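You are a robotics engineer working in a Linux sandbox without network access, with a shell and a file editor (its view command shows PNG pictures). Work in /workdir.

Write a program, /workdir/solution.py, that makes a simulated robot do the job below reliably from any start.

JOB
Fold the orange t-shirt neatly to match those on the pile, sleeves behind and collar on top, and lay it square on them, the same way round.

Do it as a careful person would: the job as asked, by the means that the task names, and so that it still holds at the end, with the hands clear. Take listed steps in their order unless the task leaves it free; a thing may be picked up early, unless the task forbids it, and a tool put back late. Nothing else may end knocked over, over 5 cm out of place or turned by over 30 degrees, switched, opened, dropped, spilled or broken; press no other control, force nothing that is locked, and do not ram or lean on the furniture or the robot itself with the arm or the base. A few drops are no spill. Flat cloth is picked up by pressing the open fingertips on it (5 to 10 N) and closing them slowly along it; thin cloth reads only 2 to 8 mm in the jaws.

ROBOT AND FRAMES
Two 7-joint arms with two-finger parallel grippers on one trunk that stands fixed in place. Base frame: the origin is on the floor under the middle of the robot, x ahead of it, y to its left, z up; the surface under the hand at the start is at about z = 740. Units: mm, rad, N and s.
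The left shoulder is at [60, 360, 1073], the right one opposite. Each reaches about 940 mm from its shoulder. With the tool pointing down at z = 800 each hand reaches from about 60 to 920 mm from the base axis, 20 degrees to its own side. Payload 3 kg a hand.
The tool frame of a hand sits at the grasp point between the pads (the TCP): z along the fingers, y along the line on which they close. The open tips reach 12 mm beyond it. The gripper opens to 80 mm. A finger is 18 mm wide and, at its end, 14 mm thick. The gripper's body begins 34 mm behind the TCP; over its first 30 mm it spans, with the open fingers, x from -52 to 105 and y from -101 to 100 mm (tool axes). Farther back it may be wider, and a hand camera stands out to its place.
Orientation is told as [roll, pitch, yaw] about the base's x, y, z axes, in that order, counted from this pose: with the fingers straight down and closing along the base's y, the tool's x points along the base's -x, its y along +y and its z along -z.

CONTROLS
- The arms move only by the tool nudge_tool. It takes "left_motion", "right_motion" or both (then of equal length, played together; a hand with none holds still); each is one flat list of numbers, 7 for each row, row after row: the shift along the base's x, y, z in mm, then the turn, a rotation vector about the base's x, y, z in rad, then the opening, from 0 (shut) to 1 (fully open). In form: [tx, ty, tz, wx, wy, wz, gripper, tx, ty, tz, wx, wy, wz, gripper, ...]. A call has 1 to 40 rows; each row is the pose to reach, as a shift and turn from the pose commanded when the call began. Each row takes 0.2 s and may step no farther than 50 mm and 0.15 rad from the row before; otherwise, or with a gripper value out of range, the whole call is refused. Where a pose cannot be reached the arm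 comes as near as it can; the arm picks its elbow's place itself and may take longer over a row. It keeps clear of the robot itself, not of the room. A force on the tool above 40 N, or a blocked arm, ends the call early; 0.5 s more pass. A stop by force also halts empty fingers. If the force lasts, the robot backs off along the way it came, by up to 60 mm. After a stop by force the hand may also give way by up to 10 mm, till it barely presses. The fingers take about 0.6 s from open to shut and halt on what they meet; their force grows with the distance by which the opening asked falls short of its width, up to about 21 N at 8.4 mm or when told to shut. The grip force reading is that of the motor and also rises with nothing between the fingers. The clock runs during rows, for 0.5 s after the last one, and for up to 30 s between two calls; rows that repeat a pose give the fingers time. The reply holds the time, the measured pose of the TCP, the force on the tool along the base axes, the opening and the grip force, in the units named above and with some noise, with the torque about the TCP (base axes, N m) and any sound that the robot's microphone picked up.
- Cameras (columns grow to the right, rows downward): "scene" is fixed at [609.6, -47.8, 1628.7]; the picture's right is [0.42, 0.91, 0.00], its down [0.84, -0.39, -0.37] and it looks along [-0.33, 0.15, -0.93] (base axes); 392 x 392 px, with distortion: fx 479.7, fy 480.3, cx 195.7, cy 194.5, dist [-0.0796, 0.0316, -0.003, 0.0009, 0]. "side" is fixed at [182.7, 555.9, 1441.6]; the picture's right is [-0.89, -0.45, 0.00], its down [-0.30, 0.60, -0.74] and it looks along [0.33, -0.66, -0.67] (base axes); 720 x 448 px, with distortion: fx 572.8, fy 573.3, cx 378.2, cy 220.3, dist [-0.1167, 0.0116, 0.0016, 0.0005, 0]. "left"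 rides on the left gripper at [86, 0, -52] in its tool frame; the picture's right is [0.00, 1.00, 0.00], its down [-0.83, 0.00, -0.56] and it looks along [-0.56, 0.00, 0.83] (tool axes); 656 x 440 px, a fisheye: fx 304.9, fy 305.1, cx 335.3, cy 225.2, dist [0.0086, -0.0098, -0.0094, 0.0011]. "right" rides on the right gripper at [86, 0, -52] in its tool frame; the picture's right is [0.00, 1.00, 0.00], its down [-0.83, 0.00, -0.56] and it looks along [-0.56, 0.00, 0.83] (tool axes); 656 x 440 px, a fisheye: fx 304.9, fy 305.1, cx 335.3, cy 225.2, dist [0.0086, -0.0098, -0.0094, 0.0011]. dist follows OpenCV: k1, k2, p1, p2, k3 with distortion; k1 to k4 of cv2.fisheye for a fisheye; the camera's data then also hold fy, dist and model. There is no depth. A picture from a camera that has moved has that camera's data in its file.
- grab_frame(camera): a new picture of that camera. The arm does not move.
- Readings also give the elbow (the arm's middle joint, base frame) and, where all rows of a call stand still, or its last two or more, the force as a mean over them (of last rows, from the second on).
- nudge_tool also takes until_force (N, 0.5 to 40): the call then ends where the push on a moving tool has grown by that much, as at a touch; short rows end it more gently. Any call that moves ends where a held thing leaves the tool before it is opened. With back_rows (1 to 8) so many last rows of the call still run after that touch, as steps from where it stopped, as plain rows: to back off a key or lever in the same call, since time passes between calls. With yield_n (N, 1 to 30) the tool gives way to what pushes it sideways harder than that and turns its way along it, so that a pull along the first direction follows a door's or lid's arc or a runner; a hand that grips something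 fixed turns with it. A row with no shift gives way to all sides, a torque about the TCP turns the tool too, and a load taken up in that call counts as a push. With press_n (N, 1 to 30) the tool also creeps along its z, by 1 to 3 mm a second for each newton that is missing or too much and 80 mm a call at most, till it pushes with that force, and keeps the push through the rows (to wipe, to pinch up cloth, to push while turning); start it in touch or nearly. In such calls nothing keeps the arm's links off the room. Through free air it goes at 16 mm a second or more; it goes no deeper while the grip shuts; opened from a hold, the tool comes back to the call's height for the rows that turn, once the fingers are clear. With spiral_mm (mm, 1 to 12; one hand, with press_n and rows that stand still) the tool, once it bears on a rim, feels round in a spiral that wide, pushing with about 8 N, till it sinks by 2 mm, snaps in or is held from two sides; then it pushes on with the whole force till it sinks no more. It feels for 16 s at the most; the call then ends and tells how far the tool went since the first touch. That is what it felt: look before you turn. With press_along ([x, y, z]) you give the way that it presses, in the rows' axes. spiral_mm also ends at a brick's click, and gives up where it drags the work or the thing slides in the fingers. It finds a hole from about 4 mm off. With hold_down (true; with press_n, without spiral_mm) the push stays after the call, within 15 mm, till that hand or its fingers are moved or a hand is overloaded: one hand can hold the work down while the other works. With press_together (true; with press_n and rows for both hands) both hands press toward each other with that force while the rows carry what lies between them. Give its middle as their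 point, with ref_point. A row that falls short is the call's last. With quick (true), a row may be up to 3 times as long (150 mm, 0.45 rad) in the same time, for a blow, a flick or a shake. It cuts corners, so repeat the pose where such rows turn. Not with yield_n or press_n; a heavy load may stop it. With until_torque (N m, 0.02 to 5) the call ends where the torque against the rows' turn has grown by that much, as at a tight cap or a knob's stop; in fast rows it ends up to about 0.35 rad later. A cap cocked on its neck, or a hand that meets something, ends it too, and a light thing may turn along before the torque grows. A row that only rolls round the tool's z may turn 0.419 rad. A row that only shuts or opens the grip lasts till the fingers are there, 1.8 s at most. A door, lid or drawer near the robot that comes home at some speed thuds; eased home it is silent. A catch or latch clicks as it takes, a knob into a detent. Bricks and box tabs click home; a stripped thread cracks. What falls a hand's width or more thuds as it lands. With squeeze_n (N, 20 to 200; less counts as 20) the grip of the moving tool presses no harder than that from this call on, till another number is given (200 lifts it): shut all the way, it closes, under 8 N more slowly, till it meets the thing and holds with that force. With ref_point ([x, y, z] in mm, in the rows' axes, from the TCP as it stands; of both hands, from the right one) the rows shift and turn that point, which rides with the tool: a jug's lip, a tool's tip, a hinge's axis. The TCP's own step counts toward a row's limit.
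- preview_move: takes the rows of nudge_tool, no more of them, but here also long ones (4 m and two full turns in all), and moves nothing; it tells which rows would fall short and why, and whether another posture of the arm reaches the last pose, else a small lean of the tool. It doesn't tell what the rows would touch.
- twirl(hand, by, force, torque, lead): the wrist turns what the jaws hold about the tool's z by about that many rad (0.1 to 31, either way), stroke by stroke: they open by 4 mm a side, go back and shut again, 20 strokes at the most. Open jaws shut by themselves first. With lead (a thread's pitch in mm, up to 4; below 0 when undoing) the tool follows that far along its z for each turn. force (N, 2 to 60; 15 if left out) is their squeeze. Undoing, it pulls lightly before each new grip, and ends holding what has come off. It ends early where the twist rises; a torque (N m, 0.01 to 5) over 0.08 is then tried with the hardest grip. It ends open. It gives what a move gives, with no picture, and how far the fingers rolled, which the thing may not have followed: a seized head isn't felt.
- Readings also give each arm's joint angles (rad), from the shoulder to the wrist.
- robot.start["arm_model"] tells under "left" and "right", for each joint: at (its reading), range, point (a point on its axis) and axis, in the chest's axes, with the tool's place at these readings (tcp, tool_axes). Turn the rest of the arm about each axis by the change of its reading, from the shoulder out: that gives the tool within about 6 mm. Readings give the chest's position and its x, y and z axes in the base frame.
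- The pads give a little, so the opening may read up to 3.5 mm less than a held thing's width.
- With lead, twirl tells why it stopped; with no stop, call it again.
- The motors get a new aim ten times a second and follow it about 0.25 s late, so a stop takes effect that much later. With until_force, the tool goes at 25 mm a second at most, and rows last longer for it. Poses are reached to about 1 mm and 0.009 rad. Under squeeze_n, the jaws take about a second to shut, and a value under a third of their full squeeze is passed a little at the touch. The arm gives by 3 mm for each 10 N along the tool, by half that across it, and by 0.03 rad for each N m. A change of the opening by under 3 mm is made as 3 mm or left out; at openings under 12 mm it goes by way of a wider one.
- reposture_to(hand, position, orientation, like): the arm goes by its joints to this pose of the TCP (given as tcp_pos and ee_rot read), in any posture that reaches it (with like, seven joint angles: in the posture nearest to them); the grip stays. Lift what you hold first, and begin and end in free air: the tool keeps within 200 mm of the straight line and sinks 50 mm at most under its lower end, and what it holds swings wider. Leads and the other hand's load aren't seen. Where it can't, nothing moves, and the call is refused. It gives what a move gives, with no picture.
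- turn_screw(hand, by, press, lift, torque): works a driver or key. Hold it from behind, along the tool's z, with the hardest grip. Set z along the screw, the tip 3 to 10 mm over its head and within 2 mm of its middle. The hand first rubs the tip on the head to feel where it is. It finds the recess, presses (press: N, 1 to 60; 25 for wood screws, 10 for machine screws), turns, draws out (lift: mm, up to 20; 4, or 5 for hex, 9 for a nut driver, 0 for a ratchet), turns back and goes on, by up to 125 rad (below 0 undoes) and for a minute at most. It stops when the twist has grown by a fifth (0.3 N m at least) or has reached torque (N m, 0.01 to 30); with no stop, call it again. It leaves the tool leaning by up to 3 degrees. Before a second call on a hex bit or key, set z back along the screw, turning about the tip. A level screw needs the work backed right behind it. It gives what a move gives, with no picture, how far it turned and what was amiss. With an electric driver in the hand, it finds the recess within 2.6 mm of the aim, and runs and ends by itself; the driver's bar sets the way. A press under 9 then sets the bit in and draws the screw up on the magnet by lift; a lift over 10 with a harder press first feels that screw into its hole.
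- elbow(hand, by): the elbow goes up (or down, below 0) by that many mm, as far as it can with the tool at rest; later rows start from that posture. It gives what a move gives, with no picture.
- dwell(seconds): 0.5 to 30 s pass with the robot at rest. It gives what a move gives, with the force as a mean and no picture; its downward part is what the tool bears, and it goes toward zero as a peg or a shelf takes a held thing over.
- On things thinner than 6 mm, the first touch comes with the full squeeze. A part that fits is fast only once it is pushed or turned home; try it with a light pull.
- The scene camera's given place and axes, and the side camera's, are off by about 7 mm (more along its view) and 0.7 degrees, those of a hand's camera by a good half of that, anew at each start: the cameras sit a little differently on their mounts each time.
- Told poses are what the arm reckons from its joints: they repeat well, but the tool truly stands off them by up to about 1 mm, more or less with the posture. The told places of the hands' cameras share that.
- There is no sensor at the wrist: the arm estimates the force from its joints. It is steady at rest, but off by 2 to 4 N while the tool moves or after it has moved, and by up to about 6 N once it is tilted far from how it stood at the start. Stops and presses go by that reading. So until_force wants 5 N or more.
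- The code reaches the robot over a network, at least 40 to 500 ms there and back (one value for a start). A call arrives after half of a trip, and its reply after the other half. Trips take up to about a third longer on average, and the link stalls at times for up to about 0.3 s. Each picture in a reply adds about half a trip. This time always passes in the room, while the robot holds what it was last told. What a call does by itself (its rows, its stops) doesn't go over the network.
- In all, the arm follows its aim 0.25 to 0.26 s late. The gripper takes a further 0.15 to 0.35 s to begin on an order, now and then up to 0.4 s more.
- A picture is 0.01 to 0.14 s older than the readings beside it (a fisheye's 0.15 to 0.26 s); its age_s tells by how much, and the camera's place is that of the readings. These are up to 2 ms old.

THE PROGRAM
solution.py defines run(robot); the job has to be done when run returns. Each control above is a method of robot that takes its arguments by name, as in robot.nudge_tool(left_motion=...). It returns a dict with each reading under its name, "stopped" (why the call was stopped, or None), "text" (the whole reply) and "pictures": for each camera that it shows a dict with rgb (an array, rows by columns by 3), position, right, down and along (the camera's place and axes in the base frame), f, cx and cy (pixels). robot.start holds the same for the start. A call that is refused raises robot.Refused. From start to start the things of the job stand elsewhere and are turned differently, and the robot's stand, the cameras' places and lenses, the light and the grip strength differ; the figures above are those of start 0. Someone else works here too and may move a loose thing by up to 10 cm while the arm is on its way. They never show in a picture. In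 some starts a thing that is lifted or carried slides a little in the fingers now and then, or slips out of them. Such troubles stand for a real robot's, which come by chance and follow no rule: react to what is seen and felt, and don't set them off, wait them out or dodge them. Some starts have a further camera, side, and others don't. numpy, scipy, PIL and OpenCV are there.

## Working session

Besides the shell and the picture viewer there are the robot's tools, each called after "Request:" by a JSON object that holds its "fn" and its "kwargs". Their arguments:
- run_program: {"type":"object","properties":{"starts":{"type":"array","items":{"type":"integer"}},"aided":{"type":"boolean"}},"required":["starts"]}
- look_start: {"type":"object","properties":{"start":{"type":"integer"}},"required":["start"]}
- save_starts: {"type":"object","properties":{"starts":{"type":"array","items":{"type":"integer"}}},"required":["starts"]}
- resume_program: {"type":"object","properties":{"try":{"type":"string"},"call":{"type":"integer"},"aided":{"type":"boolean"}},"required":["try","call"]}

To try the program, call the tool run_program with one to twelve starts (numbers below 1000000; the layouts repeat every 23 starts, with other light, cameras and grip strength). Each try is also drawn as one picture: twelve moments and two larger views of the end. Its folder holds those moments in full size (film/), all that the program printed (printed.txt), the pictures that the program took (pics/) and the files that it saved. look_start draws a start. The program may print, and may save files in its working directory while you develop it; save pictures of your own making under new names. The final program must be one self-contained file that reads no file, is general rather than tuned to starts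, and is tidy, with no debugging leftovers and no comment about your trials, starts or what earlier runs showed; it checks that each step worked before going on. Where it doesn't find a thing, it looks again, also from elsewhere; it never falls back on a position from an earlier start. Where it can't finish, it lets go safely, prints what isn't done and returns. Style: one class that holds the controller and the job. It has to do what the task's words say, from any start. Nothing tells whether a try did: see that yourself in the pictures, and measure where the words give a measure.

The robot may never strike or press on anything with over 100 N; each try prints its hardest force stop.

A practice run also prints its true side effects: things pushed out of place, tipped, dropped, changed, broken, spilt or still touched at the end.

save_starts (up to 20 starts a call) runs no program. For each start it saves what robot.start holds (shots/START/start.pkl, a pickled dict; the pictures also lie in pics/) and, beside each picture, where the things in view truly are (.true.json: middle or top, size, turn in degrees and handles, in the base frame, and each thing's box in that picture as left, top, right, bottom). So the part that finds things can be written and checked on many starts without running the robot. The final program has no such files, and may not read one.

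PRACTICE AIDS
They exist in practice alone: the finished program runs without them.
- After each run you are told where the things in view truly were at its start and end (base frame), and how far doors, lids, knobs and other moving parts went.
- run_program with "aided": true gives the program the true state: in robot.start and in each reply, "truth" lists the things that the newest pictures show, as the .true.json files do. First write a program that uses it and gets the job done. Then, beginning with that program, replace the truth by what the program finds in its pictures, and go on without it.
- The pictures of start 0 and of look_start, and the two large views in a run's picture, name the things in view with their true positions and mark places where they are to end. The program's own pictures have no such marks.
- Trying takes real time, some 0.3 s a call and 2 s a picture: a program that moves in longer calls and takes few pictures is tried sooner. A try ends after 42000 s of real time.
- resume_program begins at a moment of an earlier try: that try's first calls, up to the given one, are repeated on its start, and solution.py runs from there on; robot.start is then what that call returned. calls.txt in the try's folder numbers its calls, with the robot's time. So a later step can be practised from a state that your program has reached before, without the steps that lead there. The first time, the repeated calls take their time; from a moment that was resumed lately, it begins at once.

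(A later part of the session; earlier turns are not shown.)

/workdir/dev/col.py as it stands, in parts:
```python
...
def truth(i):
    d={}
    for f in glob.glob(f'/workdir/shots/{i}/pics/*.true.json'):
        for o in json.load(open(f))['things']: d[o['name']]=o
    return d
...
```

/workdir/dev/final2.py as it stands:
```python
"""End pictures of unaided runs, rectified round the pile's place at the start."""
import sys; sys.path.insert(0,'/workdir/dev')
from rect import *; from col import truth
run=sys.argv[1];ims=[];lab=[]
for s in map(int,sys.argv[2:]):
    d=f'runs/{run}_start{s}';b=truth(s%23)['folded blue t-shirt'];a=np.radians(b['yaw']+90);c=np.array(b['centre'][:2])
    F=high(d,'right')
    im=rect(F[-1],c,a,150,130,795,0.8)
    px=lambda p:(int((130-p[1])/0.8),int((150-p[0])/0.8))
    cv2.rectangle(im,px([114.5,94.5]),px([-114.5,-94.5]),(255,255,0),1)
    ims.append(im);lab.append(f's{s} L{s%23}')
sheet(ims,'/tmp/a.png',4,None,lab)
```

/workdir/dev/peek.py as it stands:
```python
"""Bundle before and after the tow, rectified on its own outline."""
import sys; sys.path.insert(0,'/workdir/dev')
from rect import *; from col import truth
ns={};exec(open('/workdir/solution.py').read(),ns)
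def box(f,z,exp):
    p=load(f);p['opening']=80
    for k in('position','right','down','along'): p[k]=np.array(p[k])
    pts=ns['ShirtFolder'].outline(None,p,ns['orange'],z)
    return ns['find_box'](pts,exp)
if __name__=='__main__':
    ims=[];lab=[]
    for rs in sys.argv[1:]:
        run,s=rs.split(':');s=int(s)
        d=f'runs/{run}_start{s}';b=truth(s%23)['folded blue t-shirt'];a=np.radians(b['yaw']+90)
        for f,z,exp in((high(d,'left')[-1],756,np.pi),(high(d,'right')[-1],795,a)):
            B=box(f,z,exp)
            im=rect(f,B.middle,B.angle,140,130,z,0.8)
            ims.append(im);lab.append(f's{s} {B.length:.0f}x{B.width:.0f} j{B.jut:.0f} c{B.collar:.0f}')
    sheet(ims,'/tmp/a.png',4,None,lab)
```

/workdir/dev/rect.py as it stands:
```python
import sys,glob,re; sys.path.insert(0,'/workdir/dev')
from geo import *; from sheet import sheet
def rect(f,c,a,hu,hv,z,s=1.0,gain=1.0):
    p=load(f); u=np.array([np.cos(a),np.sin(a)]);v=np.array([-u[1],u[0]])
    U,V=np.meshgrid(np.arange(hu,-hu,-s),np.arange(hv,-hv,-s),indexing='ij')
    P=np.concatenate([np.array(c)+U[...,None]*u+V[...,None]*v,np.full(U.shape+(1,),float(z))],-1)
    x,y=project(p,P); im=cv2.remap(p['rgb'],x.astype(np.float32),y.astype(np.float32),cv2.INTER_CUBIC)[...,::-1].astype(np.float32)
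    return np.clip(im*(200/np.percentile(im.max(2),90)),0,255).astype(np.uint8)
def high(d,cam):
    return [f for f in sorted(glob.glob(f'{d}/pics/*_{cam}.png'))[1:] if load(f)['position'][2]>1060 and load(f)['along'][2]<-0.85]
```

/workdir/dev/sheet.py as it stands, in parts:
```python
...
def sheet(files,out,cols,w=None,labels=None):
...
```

Request:
{"fn": "run_program", "kwargs": {"starts": [449,447,450,459,457,476,456,442,439,452,440,458], "aided": false}}

```text
start 449: the program ran to its end; ended at 140 s after 71 calls; force stops 0; side effects: none; picture: runs/031_start449/film.png
truly, at the start (base frame, mm): orange t-shirt middle [505.0, 12.0, 742.0], its own corners (two of the hem, then the upper outer ends) [[275.0, -157.0, 742.0], [272.0, 176.0, 742.0], [617.0, 266.0, 743.0], [623.0, -239.0, 743.0]], the middle of its top edge [708.0, 14.0, 742.0], 100% lying open; folded blue t-shirt middle [401.0, -403.0, 771.0], turned -119.0 degrees; folded green t-shirt middle [410.0, -399.0, 750.0], turned -121.0 degrees
truly, at the end (base frame, mm): orange t-shirt middle [400.0, -403.0, 793.0], its own corners (two of the hem, then the upper outer ends) [[475.0, -440.0, 795.0], [460.0, -469.0, 791.0], [467.0, -372.0, 797.0], [397.0, -469.0, 791.0]], the middle of its top edge [495.0, -465.0, 783.0], 27% lying open; folded blue t-shirt middle [401.0, -403.0, 771.0], turned -119.0 degrees; folded green t-shirt middle [410.0, -399.0, 750.0], turned -121.0 degrees
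The shirt lies folded on the pile.

start 447: the program ran to its end; ended at 159 s after 76 calls; force stops 0; side effects: none; picture: runs/031_start447/film.png
truly, at the start (base frame, mm): orange t-shirt middle [513.0, 38.0, 742.0], its own corners (two of the hem, then the upper outer ends) [[267.0, -105.0, 742.0], [299.0, 226.0, 742.0], [652.0, 279.0, 743.0], [603.0, -224.0, 743.0]], the middle of its top edge [715.0, 19.0, 742.0], 100% lying open; folded blue t-shirt middle [443.0, -367.0, 771.0], turned -97.0 degrees; folded green t-shirt middle [453.0, -370.0, 750.0], turned -99.0 degrees
truly, at the end (base frame, mm): orange t-shirt middle [430.0, -362.0, 794.0], its own corners (two of the hem, then the upper outer ends) [[506.0, -349.0, 792.0], [507.0, -405.0, 790.0], [479.0, -306.0, 798.0], [429.0, -350.0, 787.0]], the middle of its top edge [543.0, -381.0, 783.0], 27% lying open; folded blue t-shirt middle [443.0, -367.0, 771.0], turned -97.0 degrees; folded green t-shirt middle [453.0, -370.0, 750.0], turned -99.0 degrees
The shirt lies folded on the pile.

start 450: the program ran to its end; ended at 153 s after 75 calls; force stops 0; side effects: none; picture: runs/031_start450/film.png
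truly, at the start (base frame, mm): orange t-shirt middle [489.0, 11.0, 742.0], its own corners (two of the hem, then the upper outer ends) [[282.0, -186.0, 742.0], [237.0, 144.0, 742.0], [569.0, 276.0, 743.0], [637.0, -224.0, 743.0]], the middle of its top edge [690.0, 38.0, 742.0], 100% lying open; folded blue t-shirt middle [456.0, -445.0, 771.0], turned -115.0 degrees; folded green t-shirt middle [465.0, -441.0, 750.0], turned -118.0 degrees
truly, at the end (base frame, mm): orange t-shirt middle [452.0, -439.0, 793.0], its own corners (two of the hem, then the upper outer ends) [[520.0, -463.0, 790.0], [512.0, -489.0, 791.0], [515.0, -403.0, 799.0], [471.0, -508.0, 791.0]], the middle of its top edge [555.0, -499.0, 782.0], 28% lying open; folded blue t-shirt middle [456.0, -445.0, 771.0], turned -115.0 degrees; folded green t-shirt middle [465.0, -441.0, 750.0], turned -118.0 degrees
The shirt lies folded on the pile.

start 459: the program ran to its end; ended at 153 s after 69 calls; force stops 0; side effects: none; picture: runs/031_start459/film.png
truly, at the start (base frame, mm): orange t-shirt middle [552.0, 154.0, 742.0], its own corners (two of the hem, then the upper outer ends) [[312.0, 0.0, 742.0], [330.0, 333.0, 742.0], [681.0, 399.0, 743.0], [653.0, -104.0, 743.0]], the middle of its top edge [755.0, 143.0, 742.0], 100% lying open; folded blue t-shirt middle [567.0, -346.0, 771.0], turned -100.0 degrees; folded green t-shirt middle [577.0, -348.0, 750.0], turned -103.0 degrees
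truly, at the end (base frame, mm): orange t-shirt middle [563.0, -340.0, 794.0], its own corners (two of the hem, then the upper outer ends) [[639.0, -339.0, 790.0], [626.0, -389.0, 788.0], [614.0, -286.0, 797.0], [589.0, -401.0, 795.0]], the middle of its top edge [679.0, -371.0, 783.0], 27% lying open; folded blue t-shirt middle [567.0, -346.0, 771.0], turned -100.0 degrees; folded green t-shirt middle [577.0, -348.0, 750.0], turned -103.0 degrees
The shirt lies folded on the pile.

start 457: the program ran to its end; ended at 140 s after 69 calls; force stops 0; side effects: none; picture: runs/031_start457/film.png
truly, at the start (base frame, mm): orange t-shirt middle [539.0, 34.0, 742.0], its own corners (two of the hem, then the upper outer ends) [[335.0, -165.0, 742.0], [285.0, 164.0, 742.0], [615.0, 301.0, 743.0], [690.0, -198.0, 743.0]], the middle of its top edge [740.0, 65.0, 742.0], 100% lying open; folded blue t-shirt middle [379.0, -380.0, 771.0], turned -87.0 degrees; folded green t-shirt middle [391.0, -374.0, 750.0], turned -90.0 degrees
truly, at the end (base frame, mm): orange t-shirt middle [365.0, -388.0, 793.0], its own corners (two of the hem, then the upper outer ends) [[435.0, -366.0, 788.0], [437.0, -427.0, 791.0], [409.0, -336.0, 798.0], [395.0, -420.0, 790.0]], the middle of its top edge [485.0, -392.0, 783.0], 30% lying open; folded blue t-shirt middle [379.0, -380.0, 771.0], turned -87.0 degrees; folded green t-shirt middle [391.0, -374.0, 750.0], turned -90.0 degrees
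The shirt lies folded on the pile.

start 476: the program ran to its end; ended at 139 s after 72 calls; force stops 0; side effects: none; picture: runs/031_start476/film.png
truly, at the start (base frame, mm): orange t-shirt middle [490.0, 52.0, 742.0], its own corners (two of the hem, then the upper outer ends) [[274.0, -134.0, 742.0], [245.0, 197.0, 742.0], [582.0, 313.0, 743.0], [626.0, -189.0, 743.0]], the middle of its top edge [692.0, 69.0, 742.0], 100% lying open; folded blue t-shirt middle [397.0, -381.0, 771.0], turned -67.0 degrees; folded green t-shirt middle [405.0, -374.0, 750.0], turned -70.0 degrees
truly, at the end (base frame, mm): orange t-shirt middle [385.0, -386.0, 793.0], its own corners (two of the hem, then the upper outer ends) [[444.0, -335.0, 789.0], [474.0, -388.0, 796.0], [402.0, -322.0, 796.0], [441.0, -418.0, 792.0]], the middle of its top edge [501.0, -352.0, 784.0], 29% lying open; folded blue t-shirt middle [397.0, -381.0, 771.0], turned -67.0 degrees; folded green t-shirt middle [405.0, -374.0, 750.0], turned -70.0 degrees
The shirt lies folded on the pile.

start 456: the program ran to its end; ended at 136 s after 70 calls; force stops 0; side effects: none; picture: runs/031_start456/film.png
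truly, at the start (base frame, mm): orange t-shirt middle [503.0, 24.0, 742.0], its own corners (two of the hem, then the upper outer ends) [[291.0, -167.0, 742.0], [255.0, 164.0, 742.0], [590.0, 287.0, 743.0], [645.0, -215.0, 743.0]], the middle of its top edge [705.0, 46.0, 742.0], 100% lying open; folded blue t-shirt middle [529.0, -427.0, 771.0], turned -58.0 degrees; folded green t-shirt middle [534.0, -421.0, 750.0], turned -61.0 degrees
truly, at the end (base frame, mm): orange t-shirt middle [503.0, -427.0, 793.0], its own corners (two of the hem, then the upper outer ends) [[552.0, -367.0, 790.0], [594.0, -407.0, 796.0], [501.0, -359.0, 798.0], [529.0, -438.0, 788.0]], the middle of its top edge [602.0, -368.0, 783.0], 28% lying open; folded blue t-shirt middle [529.0, -427.0, 771.0], turned -58.0 degrees; folded green t-shirt middle [534.0, -421.0, 750.0], turned -61.0 degrees
The shirt lies folded on the pile.

start 442: the program ran to its end; ended at 129 s after 71 calls; force stops 0; side effects: none; picture: runs/031_start442/film.png
truly, at the start (base frame, mm): orange t-shirt middle [548.0, 44.0, 742.0], its own corners (two of the hem, then the upper outer ends) [[365.0, -175.0, 742.0], [282.0, 147.0, 742.0], [596.0, 317.0, 743.0], [722.0, -172.0, 743.0]], the middle of its top edge [744.0, 94.0, 742.0], 100% lying open; folded blue t-shirt middle [556.0, -402.0, 771.0], turned -62.0 degrees; folded green t-shirt middle [563.0, -397.0, 750.0], turned -65.0 degrees
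truly, at the end (base frame, mm): orange t-shirt middle [547.0, -412.0, 794.0], its own corners (two of the hem, then the upper outer ends) [[602.0, -366.0, 791.0], [623.0, -397.0, 790.0], [560.0, -345.0, 798.0], [573.0, -433.0, 790.0]], the middle of its top edge [654.0, -360.0, 783.0], 29% lying open; folded blue t-shirt middle [556.0, -402.0, 771.0], turned -62.0 degrees; folded green t-shirt middle [563.0, -397.0, 750.0], turned -65.0 degrees
The shirt lies folded on the pile.

start 439: the program ran to its end; ended at 163 s after 74 calls; force stops 0; side effects: none; picture: runs/031_start439/film.png
truly, at the start (base frame, mm): orange t-shirt middle [537.0, 111.0, 742.0], its own corners (two of the hem, then the upper outer ends) [[314.0, -68.0, 742.0], [297.0, 265.0, 742.0], [639.0, 368.0, 743.0], [664.0, -135.0, 743.0]], the middle of its top edge [740.0, 121.0, 742.0], 100% lying open; folded blue t-shirt middle [422.0, -352.0, 771.0], turned -88.0 degrees; folded green t-shirt middle [432.0, -348.0, 750.0], turned -91.0 degrees
truly, at the end (base frame, mm): orange t-shirt middle [408.0, -353.0, 793.0], its own corners (two of the hem, then the upper outer ends) [[492.0, -344.0, 791.0], [495.0, -373.0, 791.0], [442.0, -290.0, 797.0], [439.0, -410.0, 790.0]], the middle of its top edge [519.0, -344.0, 783.0], 26% lying open; folded blue t-shirt middle [422.0, -352.0, 771.0], turned -88.0 degrees; folded green t-shirt middle [432.0, -348.0, 750.0], turned -91.0 degrees
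The shirt lies folded on the pile.

start 452: the program ran to its end; ended at 155 s after 83 calls; force stops 0; side effects: none; picture: runs/031_start452/film.png
truly, at the start (base frame, mm): orange t-shirt middle [531.0, 39.0, 742.0], its own corners (two of the hem, then the upper outer ends) [[285.0, -106.0, 742.0], [316.0, 226.0, 742.0], [669.0, 279.0, 743.0], [622.0, -223.0, 743.0]], the middle of its top edge [733.0, 20.0, 742.0], 100% lying open; folded blue t-shirt middle [515.0, -392.0, 771.0], turned -104.0 degrees; folded green t-shirt middle [525.0, -392.0, 750.0], turned -106.0 degrees
truly, at the end (base frame, mm): orange t-shirt middle [508.0, -388.0, 793.0], its own corners (two of the hem, then the upper outer ends) [[587.0, -393.0, 790.0], [575.0, -442.0, 790.0], [568.0, -346.0, 796.0], [522.0, -433.0, 791.0]], the middle of its top edge [619.0, -422.0, 783.0], 28% lying open; folded blue t-shirt middle [515.0, -392.0, 771.0], turned -104.0 degrees; folded green t-shirt middle [525.0, -392.0, 750.0], turned -106.0 degrees
The shirt lies folded on the pile.

start 440: the program ran to its end; ended at 141 s after 81 calls; force stops 0; side effects: none; picture: runs/031_start440/film.png
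truly, at the start (base frame, mm): orange t-shirt middle [553.0, -1.0, 742.0], its own corners (two of the hem, then the upper outer ends) [[349.0, -201.0, 742.0], [299.0, 129.0, 742.0], [628.0, 266.0, 743.0], [705.0, -233.0, 743.0]], the middle of its top edge [753.0, 30.0, 742.0], 100% lying open; folded blue t-shirt middle [511.0, -443.0, 771.0], turned -101.0 degrees; folded green t-shirt middle [521.0, -445.0, 750.0], turned -104.0 degrees
truly, at the end (base frame, mm): orange t-shirt middle [499.0, -441.0, 792.0], its own corners (two of the hem, then the upper outer ends) [[579.0, -449.0, 790.0], [563.0, -508.0, 793.0], [554.0, -389.0, 796.0], [525.0, -499.0, 792.0]], the middle of its top edge [609.0, -468.0, 783.0], 29% lying open; folded blue t-shirt middle [511.0, -443.0, 771.0], turned -102.0 degrees; folded green t-shirt middle [521.0, -445.0, 750.0], turned -104.0 degrees
Not done: the shirt is not folded neatly: its halves lie askew.

start 458: the program ran to its end; ended at 143 s after 71 calls; force stops 0; side effects: none; picture: runs/031_start458/film.png
truly, at the start (base frame, mm): orange t-shirt middle [525.0, 33.0, 742.0], its own corners (two of the hem, then the upper outer ends) [[295.0, -135.0, 742.0], [292.0, 198.0, 742.0], [638.0, 287.0, 743.0], [642.0, -218.0, 743.0]], the middle of its top edge [728.0, 35.0, 742.0], 100% lying open; folded blue t-shirt middle [426.0, -366.0, 771.0], turned -88.0 degrees; folded green t-shirt middle [436.0, -362.0, 750.0], turned -91.0 degrees
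truly, at the end (base frame, mm): orange t-shirt middle [413.0, -357.0, 794.0], its own corners (two of the hem, then the upper outer ends) [[494.0, -338.0, 791.0], [496.0, -405.0, 787.0], [444.0, -292.0, 798.0], [451.0, -401.0, 795.0]], the middle of its top edge [524.0, -344.0, 783.0], 28% lying open; folded blue t-shirt middle [426.0, -366.0, 771.0], turned -88.0 degrees; folded green t-shirt middle [436.0, -362.0, 750.0], turned -91.0 degrees
The shirt lies folded on the pile.
```

```bash
cd /workdir; python3 dev/peek2.py 031; python3 dev/strip.py 031; python3 dev/edges.py 031; python3 dev/final2.py 031 449 447 450 459 457 476 456 442 439 452 440 458
```

```text
031 439 L2 pre L/R  3.5 11.5  collar  12 | post L/R  2.0  2.5 collar   6  size 221x173
031 440 L3 pre L/R  1.5 16.5  collar  16 | post L/R  0.5 16.0 collar  10  size 229x190
031 442 L5 pre L/R  2.5  2.5  collar  -2 | post L/R  2.0  2.5 collar  -2  size 224x185
031 447 L10 pre L/R  2.5  3.0  collar  -4 | post L/R  1.5  1.5 collar -11  size 228x184
031 449 L12 pre L/R  2.0 12.5  collar   3 | post L/R  1.0  0.5 collar  -3  size 216x174
031 450 L13 pre L/R  1.5  2.5  collar  -8 | post L/R  1.5  1.5 collar -11  size 220x177
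031 452 L15 pre L/R  1.5  8.5  collar   7 | post L/R  0.5  2.0 collar   4  size 227x186
031 456 L19 pre L/R  3.0 12.0  collar   3 | post L/R  2.0  2.5 collar -11  size 230x189
031 457 L20 pre L/R  1.5  4.0  collar  -2 | post L/R  2.0  2.0 collar  -6  size 222x192
031 458 L21 pre L/R  2.0 22.5  collar   9 | post L/R  1.5  7.5 collar   4  size 216x186
031 459 L22 pre L/R  2.5  5.5  collar   9 | post L/R  2.5  1.5 collar  -3  size 225x180
031 476 L16 pre L/R  2.5  8.5  collar -11 | post L/R  4.5  1.0 collar  -9  size 226x185
mean [2.2 9.1 1.8 3.4]
031 439 strip 170 173 177 178 176 | pre fold/top 174 161 | post 168 173 | step pre   4  14 post   0   3
031 440 strip 183 182 182 182 179 | pre fold/top 184 170 | post 180 184 | step pre   2  18 post   0  15
031 442 strip 166 175 179 182 182 | pre fold/top 187 172 | post 183 181 | step pre   5   5 post   4   3
031 447 strip 174 180 180 181 181 | pre fold/top 180 172 | post 182 185 | step pre   2   7 post   3   0
031 449 strip 167 172 174 178 177 | pre fold/top 174 163 | post 169 173 | step pre   3  13 post   2   1
031 450 strip 160 169 175 178 177 | pre fold/top 171 166 | post 173 175 | step pre   2   5 post   3   2
031 452 strip 180 182 183 184 185 | pre fold/top 186 175 | post 182 182 | step pre   1  11 post   2   5
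031 456 strip 171 179 181 181 174 | pre fold/top 185 168 | post 187 184 | step pre   8  13 post   5   4
031 457 strip 171 176 179 184 183 | pre fold/top 191 178 | post 189 187 | step pre   3   3 post   4   3
031 458 strip 176 179 179 177 178 | pre fold/top 185 169 | post 174 183 | step pre   4  24 post   0   9
031 459 strip 169 171 176 176 174 | pre fold/top 177 166 | post 172 172 | step pre   1  10 post   7   2
031 476 strip 175 177 179 182 172 | pre fold/top 185 167 | post 184 180 | step pre   5   6 post   8   0
mean [172.  176.1 178.7 180.4 178.1 181.6 168.9 178.4 179.9   3.3  10.6   3.2
   3.8]
sd   [6.  4.  2.6 2.8 3.8 6.  4.7 6.8 5.1 1.8 5.7 2.6 4.2]
031 439 extent diff [-8.  3.  0. -0.] worst corner 7 turn 0.8 size diff 7 -1
031 440 extent diff [ -8.   6. -19.   7.] worst corner 24 turn -6.7 size diff 12 14
031 442 extent diff [ -6.   4. -12.   1.] worst corner 14 turn -1.5 size diff 9 11
031 447 extent diff [-4.  6.  1.  7.] worst corner 9 turn 1.5 size diff 8 5
031 449 extent diff [ 3. 10. -6.  0.] worst corner 18 turn -3.5 size diff 5 2
031 450 extent diff [-1.  9.  0.  5.] worst corner 12 turn -1.6 size diff 8 5
031 452 extent diff [-6. 10. -6. 10.] worst corner 19 turn -5.1 size diff 11 10
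031 456 extent diff [-16.  -0.   0.  18.] worst corner 25 turn 4.5 size diff 10 10
031 457 extent diff [ -8.   7. -19.   5.] worst corner 24 turn -3.6 size diff 10 19
031 458 extent diff [-7.  3.  2. 21.] worst corner 21 turn 2.8 size diff 4 14
031 459 extent diff [ 0. 16. -2.  5.] worst corner 19 turn -3.6 size diff 9 4
031 476 extent diff [-3.  8. -7.  6.] worst corner 9 turn -0.9 size diff 12 12
```

View /tmp/a.png

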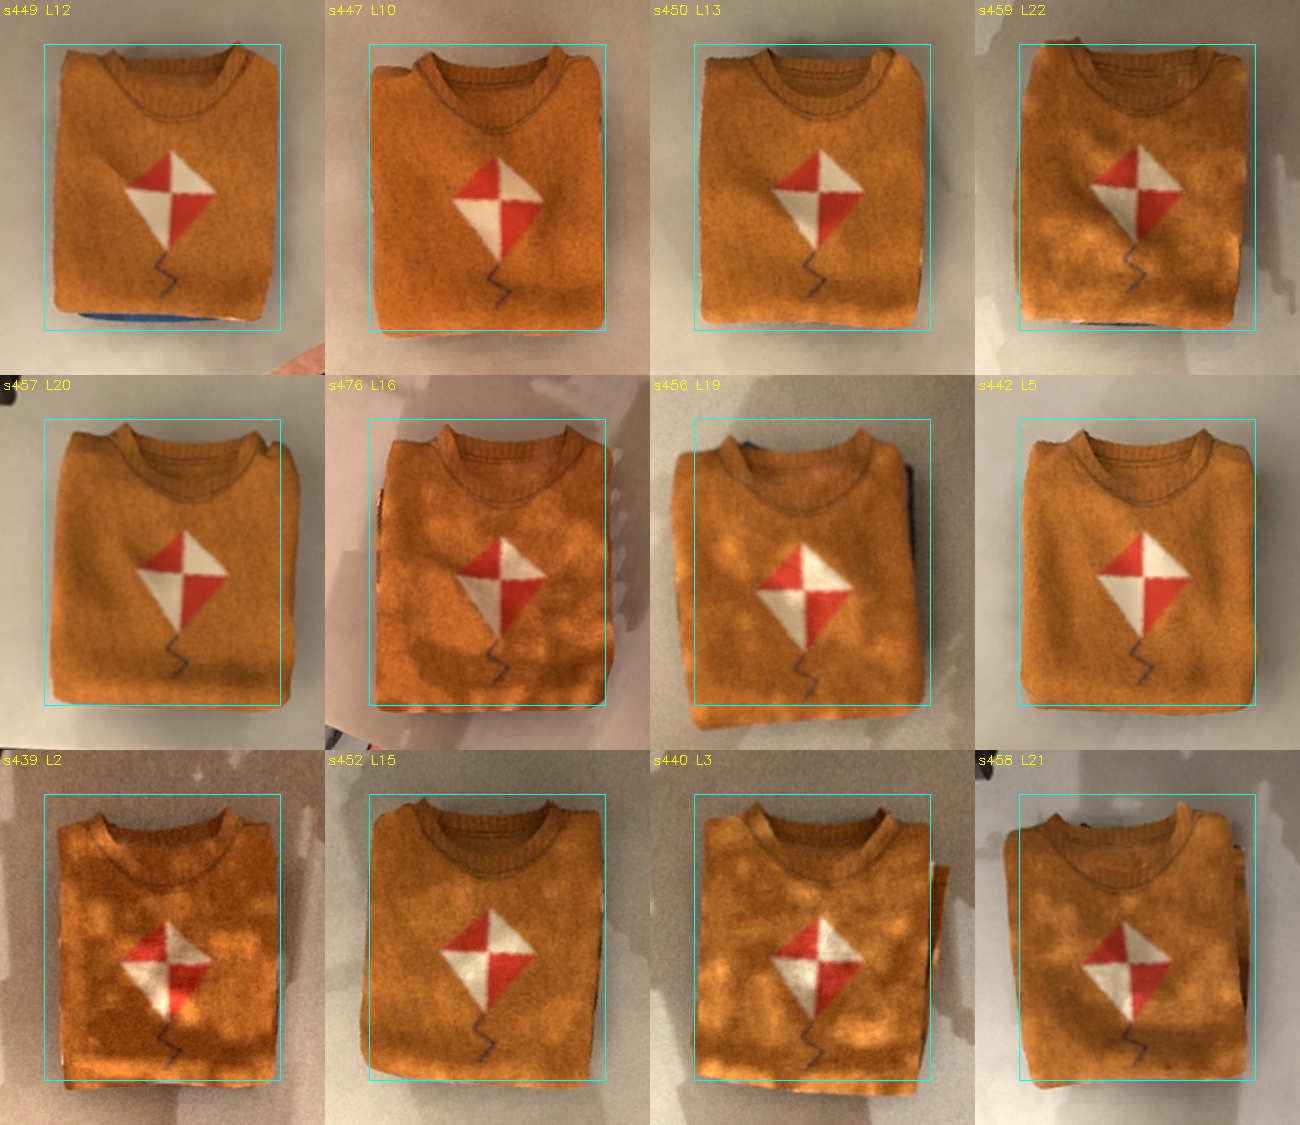

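```bash
cd /workdir; cat > dev/pulls2.py <<'E'
import sys; sys.path.insert(0,'/workdir/dev')
from peek import *
ims=[];lab=[]
for rs in sys.argv[1:]:
    run,s=rs.split(':');s=int(s);d=f'runs/{run}_start{s}';b=truth(s%23)['folded blue t-shirt'];a=np.radians(b['yaw']+90);c=np.array(b['centre'][:2])
    f=high(d,'left')[-1];B=box(f,756,np.pi);ims.append(rect(f,B.middle,B.angle,150,130,756,1.0));lab.append(f'{s} folded')
    F=high(d,'right')
    for g,l in((F[-3],'landed'),(F[-1],'pulled')):
        im=np.ascontiguousarray(rect(g,c,a,150,130,795,1.0));px=lambda p:(int(130-p[1]),int(150-p[0]))
        cv2.rectangle(im,px([114.5,94.5]),px([-114.5,-94.5]),(255,255,0),1);ims.append(im);lab.append(f'{s} {l}')
sheet(ims,'/tmp/a.png',6,None,lab)
E
python3 dev/pulls2.py 031:440 031:452 029:417 029:429 030:423 030:435
```

```text
(no output)
```

View /tmp/a.png

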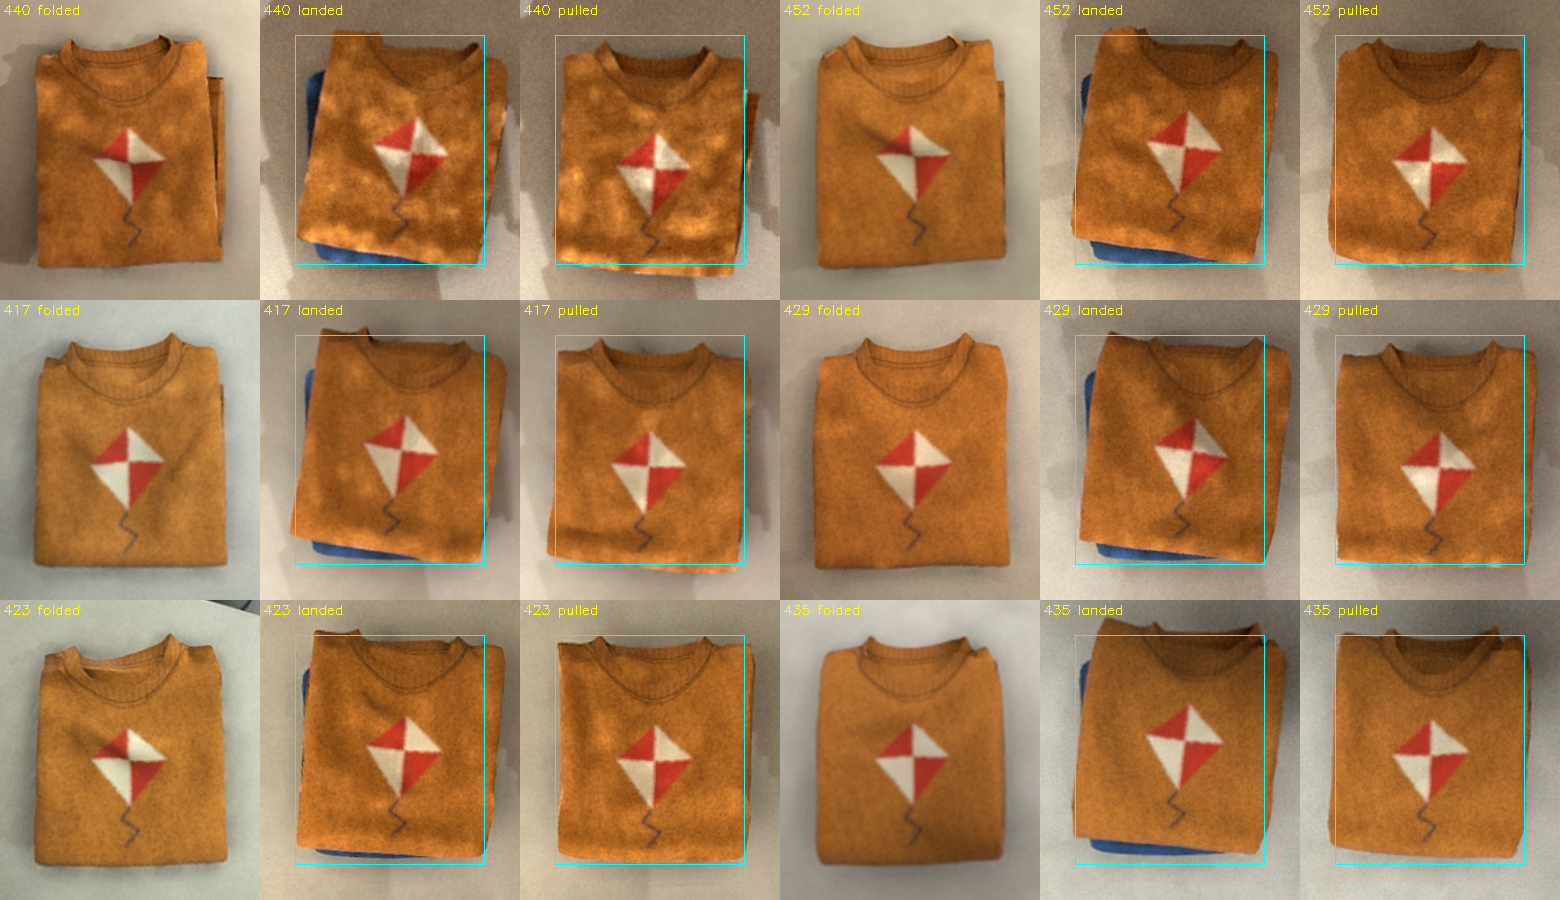

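Request:
{"fn": "run_program", "kwargs": {"starts": [437,438,441,443,444,445,446,448,451,454,455,463], "aided": false}}

```text
start 437: the program ran to its end; ended at 126 s after 71 calls; force stops 0; side effects: none; picture: runs/032_start437/film.png
truly, at the start (base frame, mm): orange t-shirt middle [500.0, 109.0, 742.0], its own corners (two of the hem, then the upper outer ends) [[263.0, -50.0, 742.0], [274.0, 283.0, 742.0], [623.0, 358.0, 743.0], [607.0, -147.0, 743.0]], the middle of its top edge [703.0, 103.0, 742.0], 100% lying open; folded blue t-shirt middle [467.0, -339.0, 771.0], turned -69.0 degrees; folded green t-shirt middle [476.0, -331.0, 750.0], turned -71.0 degrees
truly, at the end (base frame, mm): orange t-shirt middle [458.0, -339.0, 794.0], its own corners (two of the hem, then the upper outer ends) [[533.0, -295.0, 796.0], [554.0, -337.0, 796.0], [472.0, -263.0, 797.0], [502.0, -377.0, 790.0]], the middle of its top edge [558.0, -294.0, 783.0], 26% lying open; folded blue t-shirt middle [467.0, -339.0, 771.0], turned -69.0 degrees; folded green t-shirt middle [476.0, -331.0, 750.0], turned -71.0 degrees
The shirt lies folded on the pile.

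start 438: the program ran to its end; ended at 142 s after 69 calls; force stops 0; side effects: none; picture: runs/032_start438/film.png
truly, at the start (base frame, mm): orange t-shirt middle [594.0, 85.0, 742.0], its own corners (two of the hem, then the upper outer ends) [[388.0, -112.0, 742.0], [342.0, 218.0, 742.0], [672.0, 351.0, 743.0], [743.0, -149.0, 743.0]], the middle of its top edge [795.0, 113.0, 742.0], 100% lying open; folded blue t-shirt middle [568.0, -337.0, 771.0], turned -92.0 degrees; folded green t-shirt middle [578.0, -336.0, 750.0], turned -95.0 degrees
truly, at the end (base frame, mm): orange t-shirt middle [561.0, -335.0, 793.0], its own corners (two of the hem, then the upper outer ends) [[634.0, -328.0, 790.0], [632.0, -363.0, 791.0], [609.0, -276.0, 798.0], [593.0, -388.0, 791.0]], the middle of its top edge [683.0, -353.0, 782.0], 28% lying open; folded blue t-shirt middle [568.0, -337.0, 771.0], turned -92.0 degrees; folded green t-shirt middle [578.0, -336.0, 750.0], turned -95.0 degrees
The shirt lies folded on the pile.

start 441: the program ran to its end; ended at 156 s after 75 calls; force stops 0; side effects: none; picture: runs/032_start441/film.png
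truly, at the start (base frame, mm): orange t-shirt middle [477.0, 34.0, 742.0], its own corners (two of the hem, then the upper outer ends) [[274.0, -166.0, 742.0], [222.0, 163.0, 742.0], [551.0, 301.0, 743.0], [630.0, -197.0, 743.0]], the middle of its top edge [677.0, 66.0, 742.0], 100% lying open; folded blue t-shirt middle [497.0, -422.0, 771.0], turned -110.0 degrees; folded green t-shirt middle [507.0, -418.0, 750.0], turned -113.0 degrees
truly, at the end (base frame, mm): orange t-shirt middle [487.0, -421.0, 793.0], its own corners (two of the hem, then the upper outer ends) [[564.0, -425.0, 790.0], [557.0, -458.0, 792.0], [551.0, -380.0, 800.0], [508.0, -480.0, 791.0]], the middle of its top edge [584.0, -490.0, 783.0], 28% lying open; folded blue t-shirt middle [497.0, -422.0, 771.0], turned -110.0 degrees; folded green t-shirt middle [507.0, -418.0, 750.0], turned -113.0 degrees
Not done: the shirt is not folded neatly: its halves lie askew.

start 443: the program ran to its end; ended at 144 s after 74 calls; force stops 0; side effects: none; picture: runs/032_start443/film.png
truly, at the start (base frame, mm): orange t-shirt middle [549.0, 120.0, 742.0], its own corners (two of the hem, then the upper outer ends) [[316.0, -44.0, 742.0], [319.0, 289.0, 742.0], [666.0, 372.0, 743.0], [662.0, -133.0, 743.0]], the middle of its top edge [752.0, 118.0, 742.0], 100% lying open; folded blue t-shirt middle [399.0, -344.0, 771.0], turned -78.0 degrees; folded green t-shirt middle [410.0, -332.0, 750.0], turned -81.0 degrees
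truly, at the end (base frame, mm): orange t-shirt middle [388.0, -340.0, 794.0], its own corners (two of the hem, then the upper outer ends) [[467.0, -308.0, 795.0], [482.0, -353.0, 791.0], [410.0, -277.0, 796.0], [441.0, -384.0, 791.0]], the middle of its top edge [492.0, -309.0, 783.0], 27% lying open; folded blue t-shirt middle [399.0, -344.0, 771.0], turned -78.0 degrees; folded green t-shirt middle [410.0, -332.0, 750.0], turned -81.0 degrees
The shirt lies folded on the pile.

start 444: the program ran to its end; ended at 151 s after 76 calls; force stops 0; side effects: none; picture: runs/032_start444/film.png
truly, at the start (base frame, mm): orange t-shirt middle [574.0, 95.0, 742.0], its own corners (two of the hem, then the upper outer ends) [[335.0, -60.0, 742.0], [351.0, 272.0, 742.0], [701.0, 341.0, 743.0], [677.0, -163.0, 743.0]], the middle of its top edge [777.0, 85.0, 742.0], 100% lying open; folded blue t-shirt middle [525.0, -375.0, 771.0], turned -66.0 degrees; folded green t-shirt middle [533.0, -369.0, 750.0], turned -68.0 degrees
truly, at the end (base frame, mm): orange t-shirt middle [513.0, -373.0, 793.0], its own corners (two of the hem, then the upper outer ends) [[578.0, -326.0, 791.0], [597.0, -362.0, 790.0], [516.0, -295.0, 799.0], [569.0, -403.0, 791.0]], the middle of its top edge [620.0, -326.0, 783.0], 28% lying open; folded blue t-shirt middle [525.0, -375.0, 771.0], turned -66.0 degrees; folded green t-shirt middle [533.0, -369.0, 750.0], turned -68.0 degrees
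The shirt lies folded on the pile.

start 445: the program ran to its end; ended at 130 s after 68 calls; force stops 0; side effects: none; picture: runs/032_start445/film.png
truly, at the start (base frame, mm): orange t-shirt middle [569.0, -68.0, 742.0], its own corners (two of the hem, then the upper outer ends) [[352.0, -253.0, 742.0], [325.0, 79.0, 742.0], [663.0, 192.0, 743.0], [704.0, -311.0, 743.0]], the middle of its top edge [771.0, -52.0, 742.0], 100% lying open; folded blue t-shirt middle [601.0, -464.0, 771.0], turned -65.0 degrees; folded green t-shirt middle [608.0, -458.0, 750.0], turned -68.0 degrees
truly, at the end (base frame, mm): orange t-shirt middle [583.0, -463.0, 793.0], its own corners (two of the hem, then the upper outer ends) [[638.0, -415.0, 791.0], [666.0, -468.0, 790.0], [601.0, -401.0, 796.0], [591.0, -477.0, 787.0]], the middle of its top edge [694.0, -408.0, 783.0], 30% lying open; folded blue t-shirt middle [601.0, -464.0, 771.0], turned -65.0 degrees; folded green t-shirt middle [608.0, -457.0, 750.0], turned -68.0 degrees
The shirt lies folded on the pile.

start 446: the program ran to its end; ended at 127 s after 70 calls; force stops 0; side effects: none; picture: runs/032_start446/film.png
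truly, at the start (base frame, mm): orange t-shirt middle [582.0, 53.0, 742.0], its own corners (two of the hem, then the upper outer ends) [[406.0, -172.0, 742.0], [313.0, 148.0, 742.0], [622.0, 327.0, 743.0], [763.0, -157.0, 743.0]], the middle of its top edge [777.0, 110.0, 742.0], 100% lying open; folded blue t-shirt middle [559.0, -418.0, 771.0], turned -92.0 degrees; folded green t-shirt middle [569.0, -418.0, 750.0], turned -95.0 degrees
truly, at the end (base frame, mm): orange t-shirt middle [551.0, -417.0, 793.0], its own corners (two of the hem, then the upper outer ends) [[628.0, -402.0, 790.0], [637.0, -455.0, 789.0], [591.0, -353.0, 798.0], [594.0, -479.0, 793.0]], the middle of its top edge [664.0, -419.0, 783.0], 27% lying open; folded blue t-shirt middle [559.0, -418.0, 771.0], turned -92.0 degrees; folded green t-shirt middle [569.0, -418.0, 750.0], turned -95.0 degrees
The shirt lies folded on the pile.

start 448: the program ran to its end; ended at 130 s after 70 calls; force stops 0; side effects: none; picture: runs/032_start448/film.png
truly, at the start (base frame, mm): orange t-shirt middle [498.0, 36.0, 742.0], its own corners (two of the hem, then the upper outer ends) [[294.0, -164.0, 742.0], [244.0, 166.0, 742.0], [573.0, 303.0, 743.0], [650.0, -196.0, 743.0]], the middle of its top edge [698.0, 67.0, 742.0], 100% lying open; folded blue t-shirt middle [379.0, -379.0, 771.0], turned -89.0 degrees; folded green t-shirt middle [389.0, -375.0, 750.0], turned -91.0 degrees
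truly, at the end (base frame, mm): orange t-shirt middle [359.0, -381.0, 793.0], its own corners (two of the hem, then the upper outer ends) [[431.0, -353.0, 789.0], [437.0, -411.0, 790.0], [397.0, -322.0, 798.0], [397.0, -432.0, 791.0]], the middle of its top edge [483.0, -381.0, 783.0], 28% lying open; folded blue t-shirt middle [379.0, -379.0, 771.0], turned -89.0 degrees; folded green t-shirt middle [389.0, -375.0, 750.0], turned -91.0 degrees
The shirt lies folded on the pile.

start 451: the program ran to its end; ended at 151 s after 70 calls; force stops 0; side effects: none; picture: runs/032_start451/film.png
truly, at the start (base frame, mm): orange t-shirt middle [501.0, -35.0, 742.0], its own corners (two of the hem, then the upper outer ends) [[309.0, -246.0, 742.0], [240.0, 80.0, 742.0], [560.0, 236.0, 743.0], [666.0, -257.0, 743.0]], the middle of its top edge [699.0, 8.0, 742.0], 100% lying open; folded blue t-shirt middle [415.0, -463.0, 771.0], turned -85.0 degrees; folded green t-shirt middle [427.0, -455.0, 750.0], turned -87.0 degrees
truly, at the end (base frame, mm): orange t-shirt middle [408.0, -464.0, 793.0], its own corners (two of the hem, then the upper outer ends) [[483.0, -444.0, 790.0], [485.0, -486.0, 791.0], [446.0, -404.0, 795.0], [446.0, -506.0, 790.0]], the middle of its top edge [528.0, -460.0, 783.0], 29% lying open; folded blue t-shirt middle [415.0, -463.0, 771.0], turned -85.0 degrees; folded green t-shirt middle [427.0, -455.0, 750.0], turned -87.0 degrees
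The shirt lies folded on the pile.

start 454: the program ran to its end; ended at 196 s after 104 calls; force stops 0; side effects: none; picture: runs/032_start454/film.png
truly, at the start (base frame, mm): orange t-shirt middle [542.0, 16.0, 742.0], its own corners (two of the hem, then the upper outer ends) [[377.0, -216.0, 742.0], [269.0, 99.0, 742.0], [569.0, 292.0, 743.0], [732.0, -185.0, 743.0]], the middle of its top edge [734.0, 82.0, 742.0], 100% lying open; folded blue t-shirt middle [376.0, -429.0, 771.0], turned -75.0 degrees; folded green t-shirt middle [386.0, -417.0, 750.0], turned -78.0 degrees
truly, at the end (base frame, mm): orange t-shirt middle [371.0, -434.0, 801.0], its own corners (two of the hem, then the upper outer ends) [[396.0, -370.0, 792.0], [443.0, -371.0, 792.0], [301.0, -417.0, 816.0], [376.0, -364.0, 797.0]], the middle of its top edge [304.0, -495.0, 812.0], 21% lying open; folded blue t-shirt middle [376.0, -429.0, 771.0], turned -76.0 degrees; folded green t-shirt middle [386.0, -417.0, 750.0], turned -78.0 degrees
Not done: the shirt is not folded neatly: it measures 229 by 134 mm, those on the pile 213 by 174 mm.

start 455: the program ran to its end; ended at 142 s after 71 calls; force stops 0; side effects: none; picture: runs/032_start455/film.png
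truly, at the start (base frame, mm): orange t-shirt middle [573.0, -57.0, 742.0], its own corners (two of the hem, then the upper outer ends) [[367.0, -254.0, 742.0], [320.0, 75.0, 742.0], [651.0, 209.0, 743.0], [722.0, -291.0, 743.0]], the middle of its top edge [774.0, -28.0, 742.0], 100% lying open; folded blue t-shirt middle [605.0, -445.0, 771.0], turned -92.0 degrees; folded green t-shirt middle [615.0, -444.0, 750.0], turned -95.0 degrees
truly, at the end (base frame, mm): orange t-shirt middle [603.0, -453.0, 793.0], its own corners (two of the hem, then the upper outer ends) [[689.0, -446.0, 791.0], [684.0, -486.0, 789.0], [647.0, -396.0, 797.0], [630.0, -497.0, 790.0]], the middle of its top edge [714.0, -453.0, 783.0], 27% lying open; folded blue t-shirt middle [605.0, -445.0, 771.0], turned -92.0 degrees; folded green t-shirt middle [615.0, -444.0, 750.0], turned -95.0 degrees
The shirt lies folded on the pile.

start 463: the program ran to its end; ended at 144 s after 72 calls; force stops 0; side effects: none; picture: runs/032_start463/film.png
truly, at the start (base frame, mm): orange t-shirt middle [553.0, -1.0, 742.0], its own corners (two of the hem, then the upper outer ends) [[349.0, -201.0, 742.0], [299.0, 128.0, 742.0], [628.0, 266.0, 743.0], [705.0, -233.0, 743.0]], the middle of its top edge [754.0, 30.0, 742.0], 100% lying open; folded blue t-shirt middle [511.0, -443.0, 771.0], turned -102.0 degrees; folded green t-shirt middle [521.0, -445.0, 750.0], turned -104.0 degrees
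truly, at the end (base frame, mm): orange t-shirt middle [499.0, -440.0, 793.0], its own corners (two of the hem, then the upper outer ends) [[573.0, -441.0, 790.0], [563.0, -502.0, 790.0], [553.0, -390.0, 799.0], [521.0, -502.0, 791.0]], the middle of its top edge [620.0, -460.0, 783.0], 29% lying open; folded blue t-shirt middle [511.0, -443.0, 771.0], turned -101.0 degrees; folded green t-shirt middle [521.0, -445.0, 750.0], turned -104.0 degrees
The shirt lies folded on the pile.
```

```bash
cd /workdir; python3 dev/peek2.py 032;  python3 dev/final2.py 032 437 438 441 443 444 445 446 448 451 454 455 463; cat runs/032_start454/calls.txt | tr '\n' ';'; ls runs/032_start454/pics | grep png | tr '\n' ' '
```

```text
032 437 L0 pre L/R  1.5 17.5  collar  19 | post L/R  0.5  1.0 collar   6  size 212x173
032 438 L1 pre L/R  2.5  2.0  collar  -1 | post L/R  1.0  1.0 collar  -6  size 227x181
032 441 L4 pre L/R  3.5  1.5  collar -21 | post L/R  5.0  1.0 collar -21  size 223x180
032 443 L6 pre L/R  2.5  7.5  collar  11 | post L/R  1.5  1.5 collar   5  size 220x180
032 444 L7 pre L/R  2.0 12.0  collar   8 | post L/R  1.0  3.5 collar  -2  size 222x175
032 445 L8 pre L/R  2.5  7.5  collar   0 | post L/R  2.5  2.0 collar  -1  size 233x193
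032 446 L9 pre L/R  1.5 10.0  collar   9 | post L/R  5.5  2.0 collar  -2  size 219x174
032 448 L11 pre L/R  2.0  4.0  collar  -3 | post L/R  6.0  3.5 collar  -4  size 228x185
032 451 L14 pre L/R  1.0  7.5  collar   8 | post L/R  1.0  3.0 collar  -1  size 231x195
032 454 L17 pre L/R  3.5  5.0  collar   9 | post L/R  9.5  5.5 collar   3  size 235x138
032 455 L18 pre L/R  1.0  8.0  collar  16 | post L/R  1.0  2.0 collar   5  size 219x184
032 463 L3 pre L/R  1.5 18.5  collar  12 | post L/R  1.0  8.5 collar   6  size 234x187
mean [2.1 8.4 3.  2.9]
1 0.4 s preview_move;2 2.6 s nudge_tool;3 2.8 s grab_frame;4 3.3 s grab_frame;5 4.8 s nudge_tool;6 5.1 s grab_frame;7 5.5 s preview_move;8 9.1 s nudge_tool;9 9.4 s grab_frame;10 9.9 s grab_frame;11 10.4 s preview_move;12 11.7 s nudge_tool;13 20.3 s nudge_tool;14 22.1 s nudge_tool;15 25.6 s nudge_tool;16 26.9 s nudge_tool;17 29.3 s nudge_tool;18 29.6 s preview_move;19 33.2 s nudge_tool;20 35.6 s reposture_to;21 35.8 s grab_frame;22 36.5 s preview_move;23 36.8 s preview_move;24 43.1 s nudge_tool;25 43.4 s grab_frame;26 43.9 s grab_frame;27 44.4 s preview_move;28 45.8 s nudge_tool;29 48.9 s nudge_tool;30 51.6 s nudge_tool;31 53.8 s nudge_tool;32 55.5 s nudge_tool;33 59.1 s nudge_tool;34 60.5 s nudge_tool;35 63.6 s nudge_tool;36 64.0 s preview_move;37 69.1 s nudge_tool;38 69.4 s grab_frame;39 69.9 s preview_move;40 75.1 s nudge_tool;41 75.4 s grab_frame;42 75.8 s grab_frame;43 76.4 s preview_move;44 77.7 s nudge_tool;45 84.5 s nudge_tool;46 86.2 s nudge_tool;47 87.4 s nudge_tool;48 89.1 s nudge_tool;49 89.3 s grab_frame;50 91.1 s nudge_tool;51 97.7 s nudge_tool;52 99.4 s nudge_tool;53 99.7 s preview_move;54 101.5 s nudge_tool;55 104.9 s nudge_tool;56 105.1 s grab_frame;57 105.7 s grab_frame;58 108.1 s nudge_tool;59 110.1 s nudge_tool;60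 112.2 s nudge_tool;61 112.5 s preview_move;62 117.9 s nudge_tool;63 120.2 s reposture_to;64 120.4 s grab_frame;65 121.3 s preview_move;66 123.3 s nudge_tool;67 123.5 s grab_frame;68 126.5 s nudge_tool;69 126.8 s grab_frame;70 129.9 s nudge_tool;71 130.2 s grab_frame;72 131.6 s nudge_tool;73 137.9 s nudge_tool;74 139.7 s nudge_tool;75 140.9 s nudge_tool;76 145.5 s nudge_tool;77 145.7 s grab_frame;78 152.3 s nudge_tool;79 155.2 s nudge_tool;80 156.5 s nudge_tool;81 159.1 s nudge_tool;82 159.4 s grab_frame;83 159.8 s grab_frame;84 165.1 s reposture_to;85 167.1 s nudge_tool;86 167.3 s grab_frame;87 168.7 s nudge_tool;88 169.8 s nudge_tool;89 171.8 s nudge_tool;90 172.1 s grab_frame;91 172.6 s grab_frame;92 174.8 s nudge_tool;93 175.1 s grab_frame;94 176.5 s nudge_tool;95 181.0 s nudge_tool;96 183.4 s nudge_tool;97 185.2 s nudge_tool;98 186.3 s nudge_tool;99 187.8 s nudge_tool;100 191.4 s nudge_tool;101 192.8 s nudge_tool;102 194.7 s nudge_tool;103 195.0 s grab_frame;104 195.4 s grab_frame;000_left.png 000_right.png 000_scene.png 000_side.png 003_left.png 004_right.png 006_right.png 010_right.png 011_left.png 026_left.png 031_left.png 032_right.png 048_left.png 052_left.png 053_right.png 061_right.png 071_left.png 072_right.png 081_left.png 084_left.png 086_right.png 089_right.png 097_right.png 103_right.png 104_right.png 108_right.png 112_right.png 113_right.png 116_right.png 127_right.png 129_right.png 
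```

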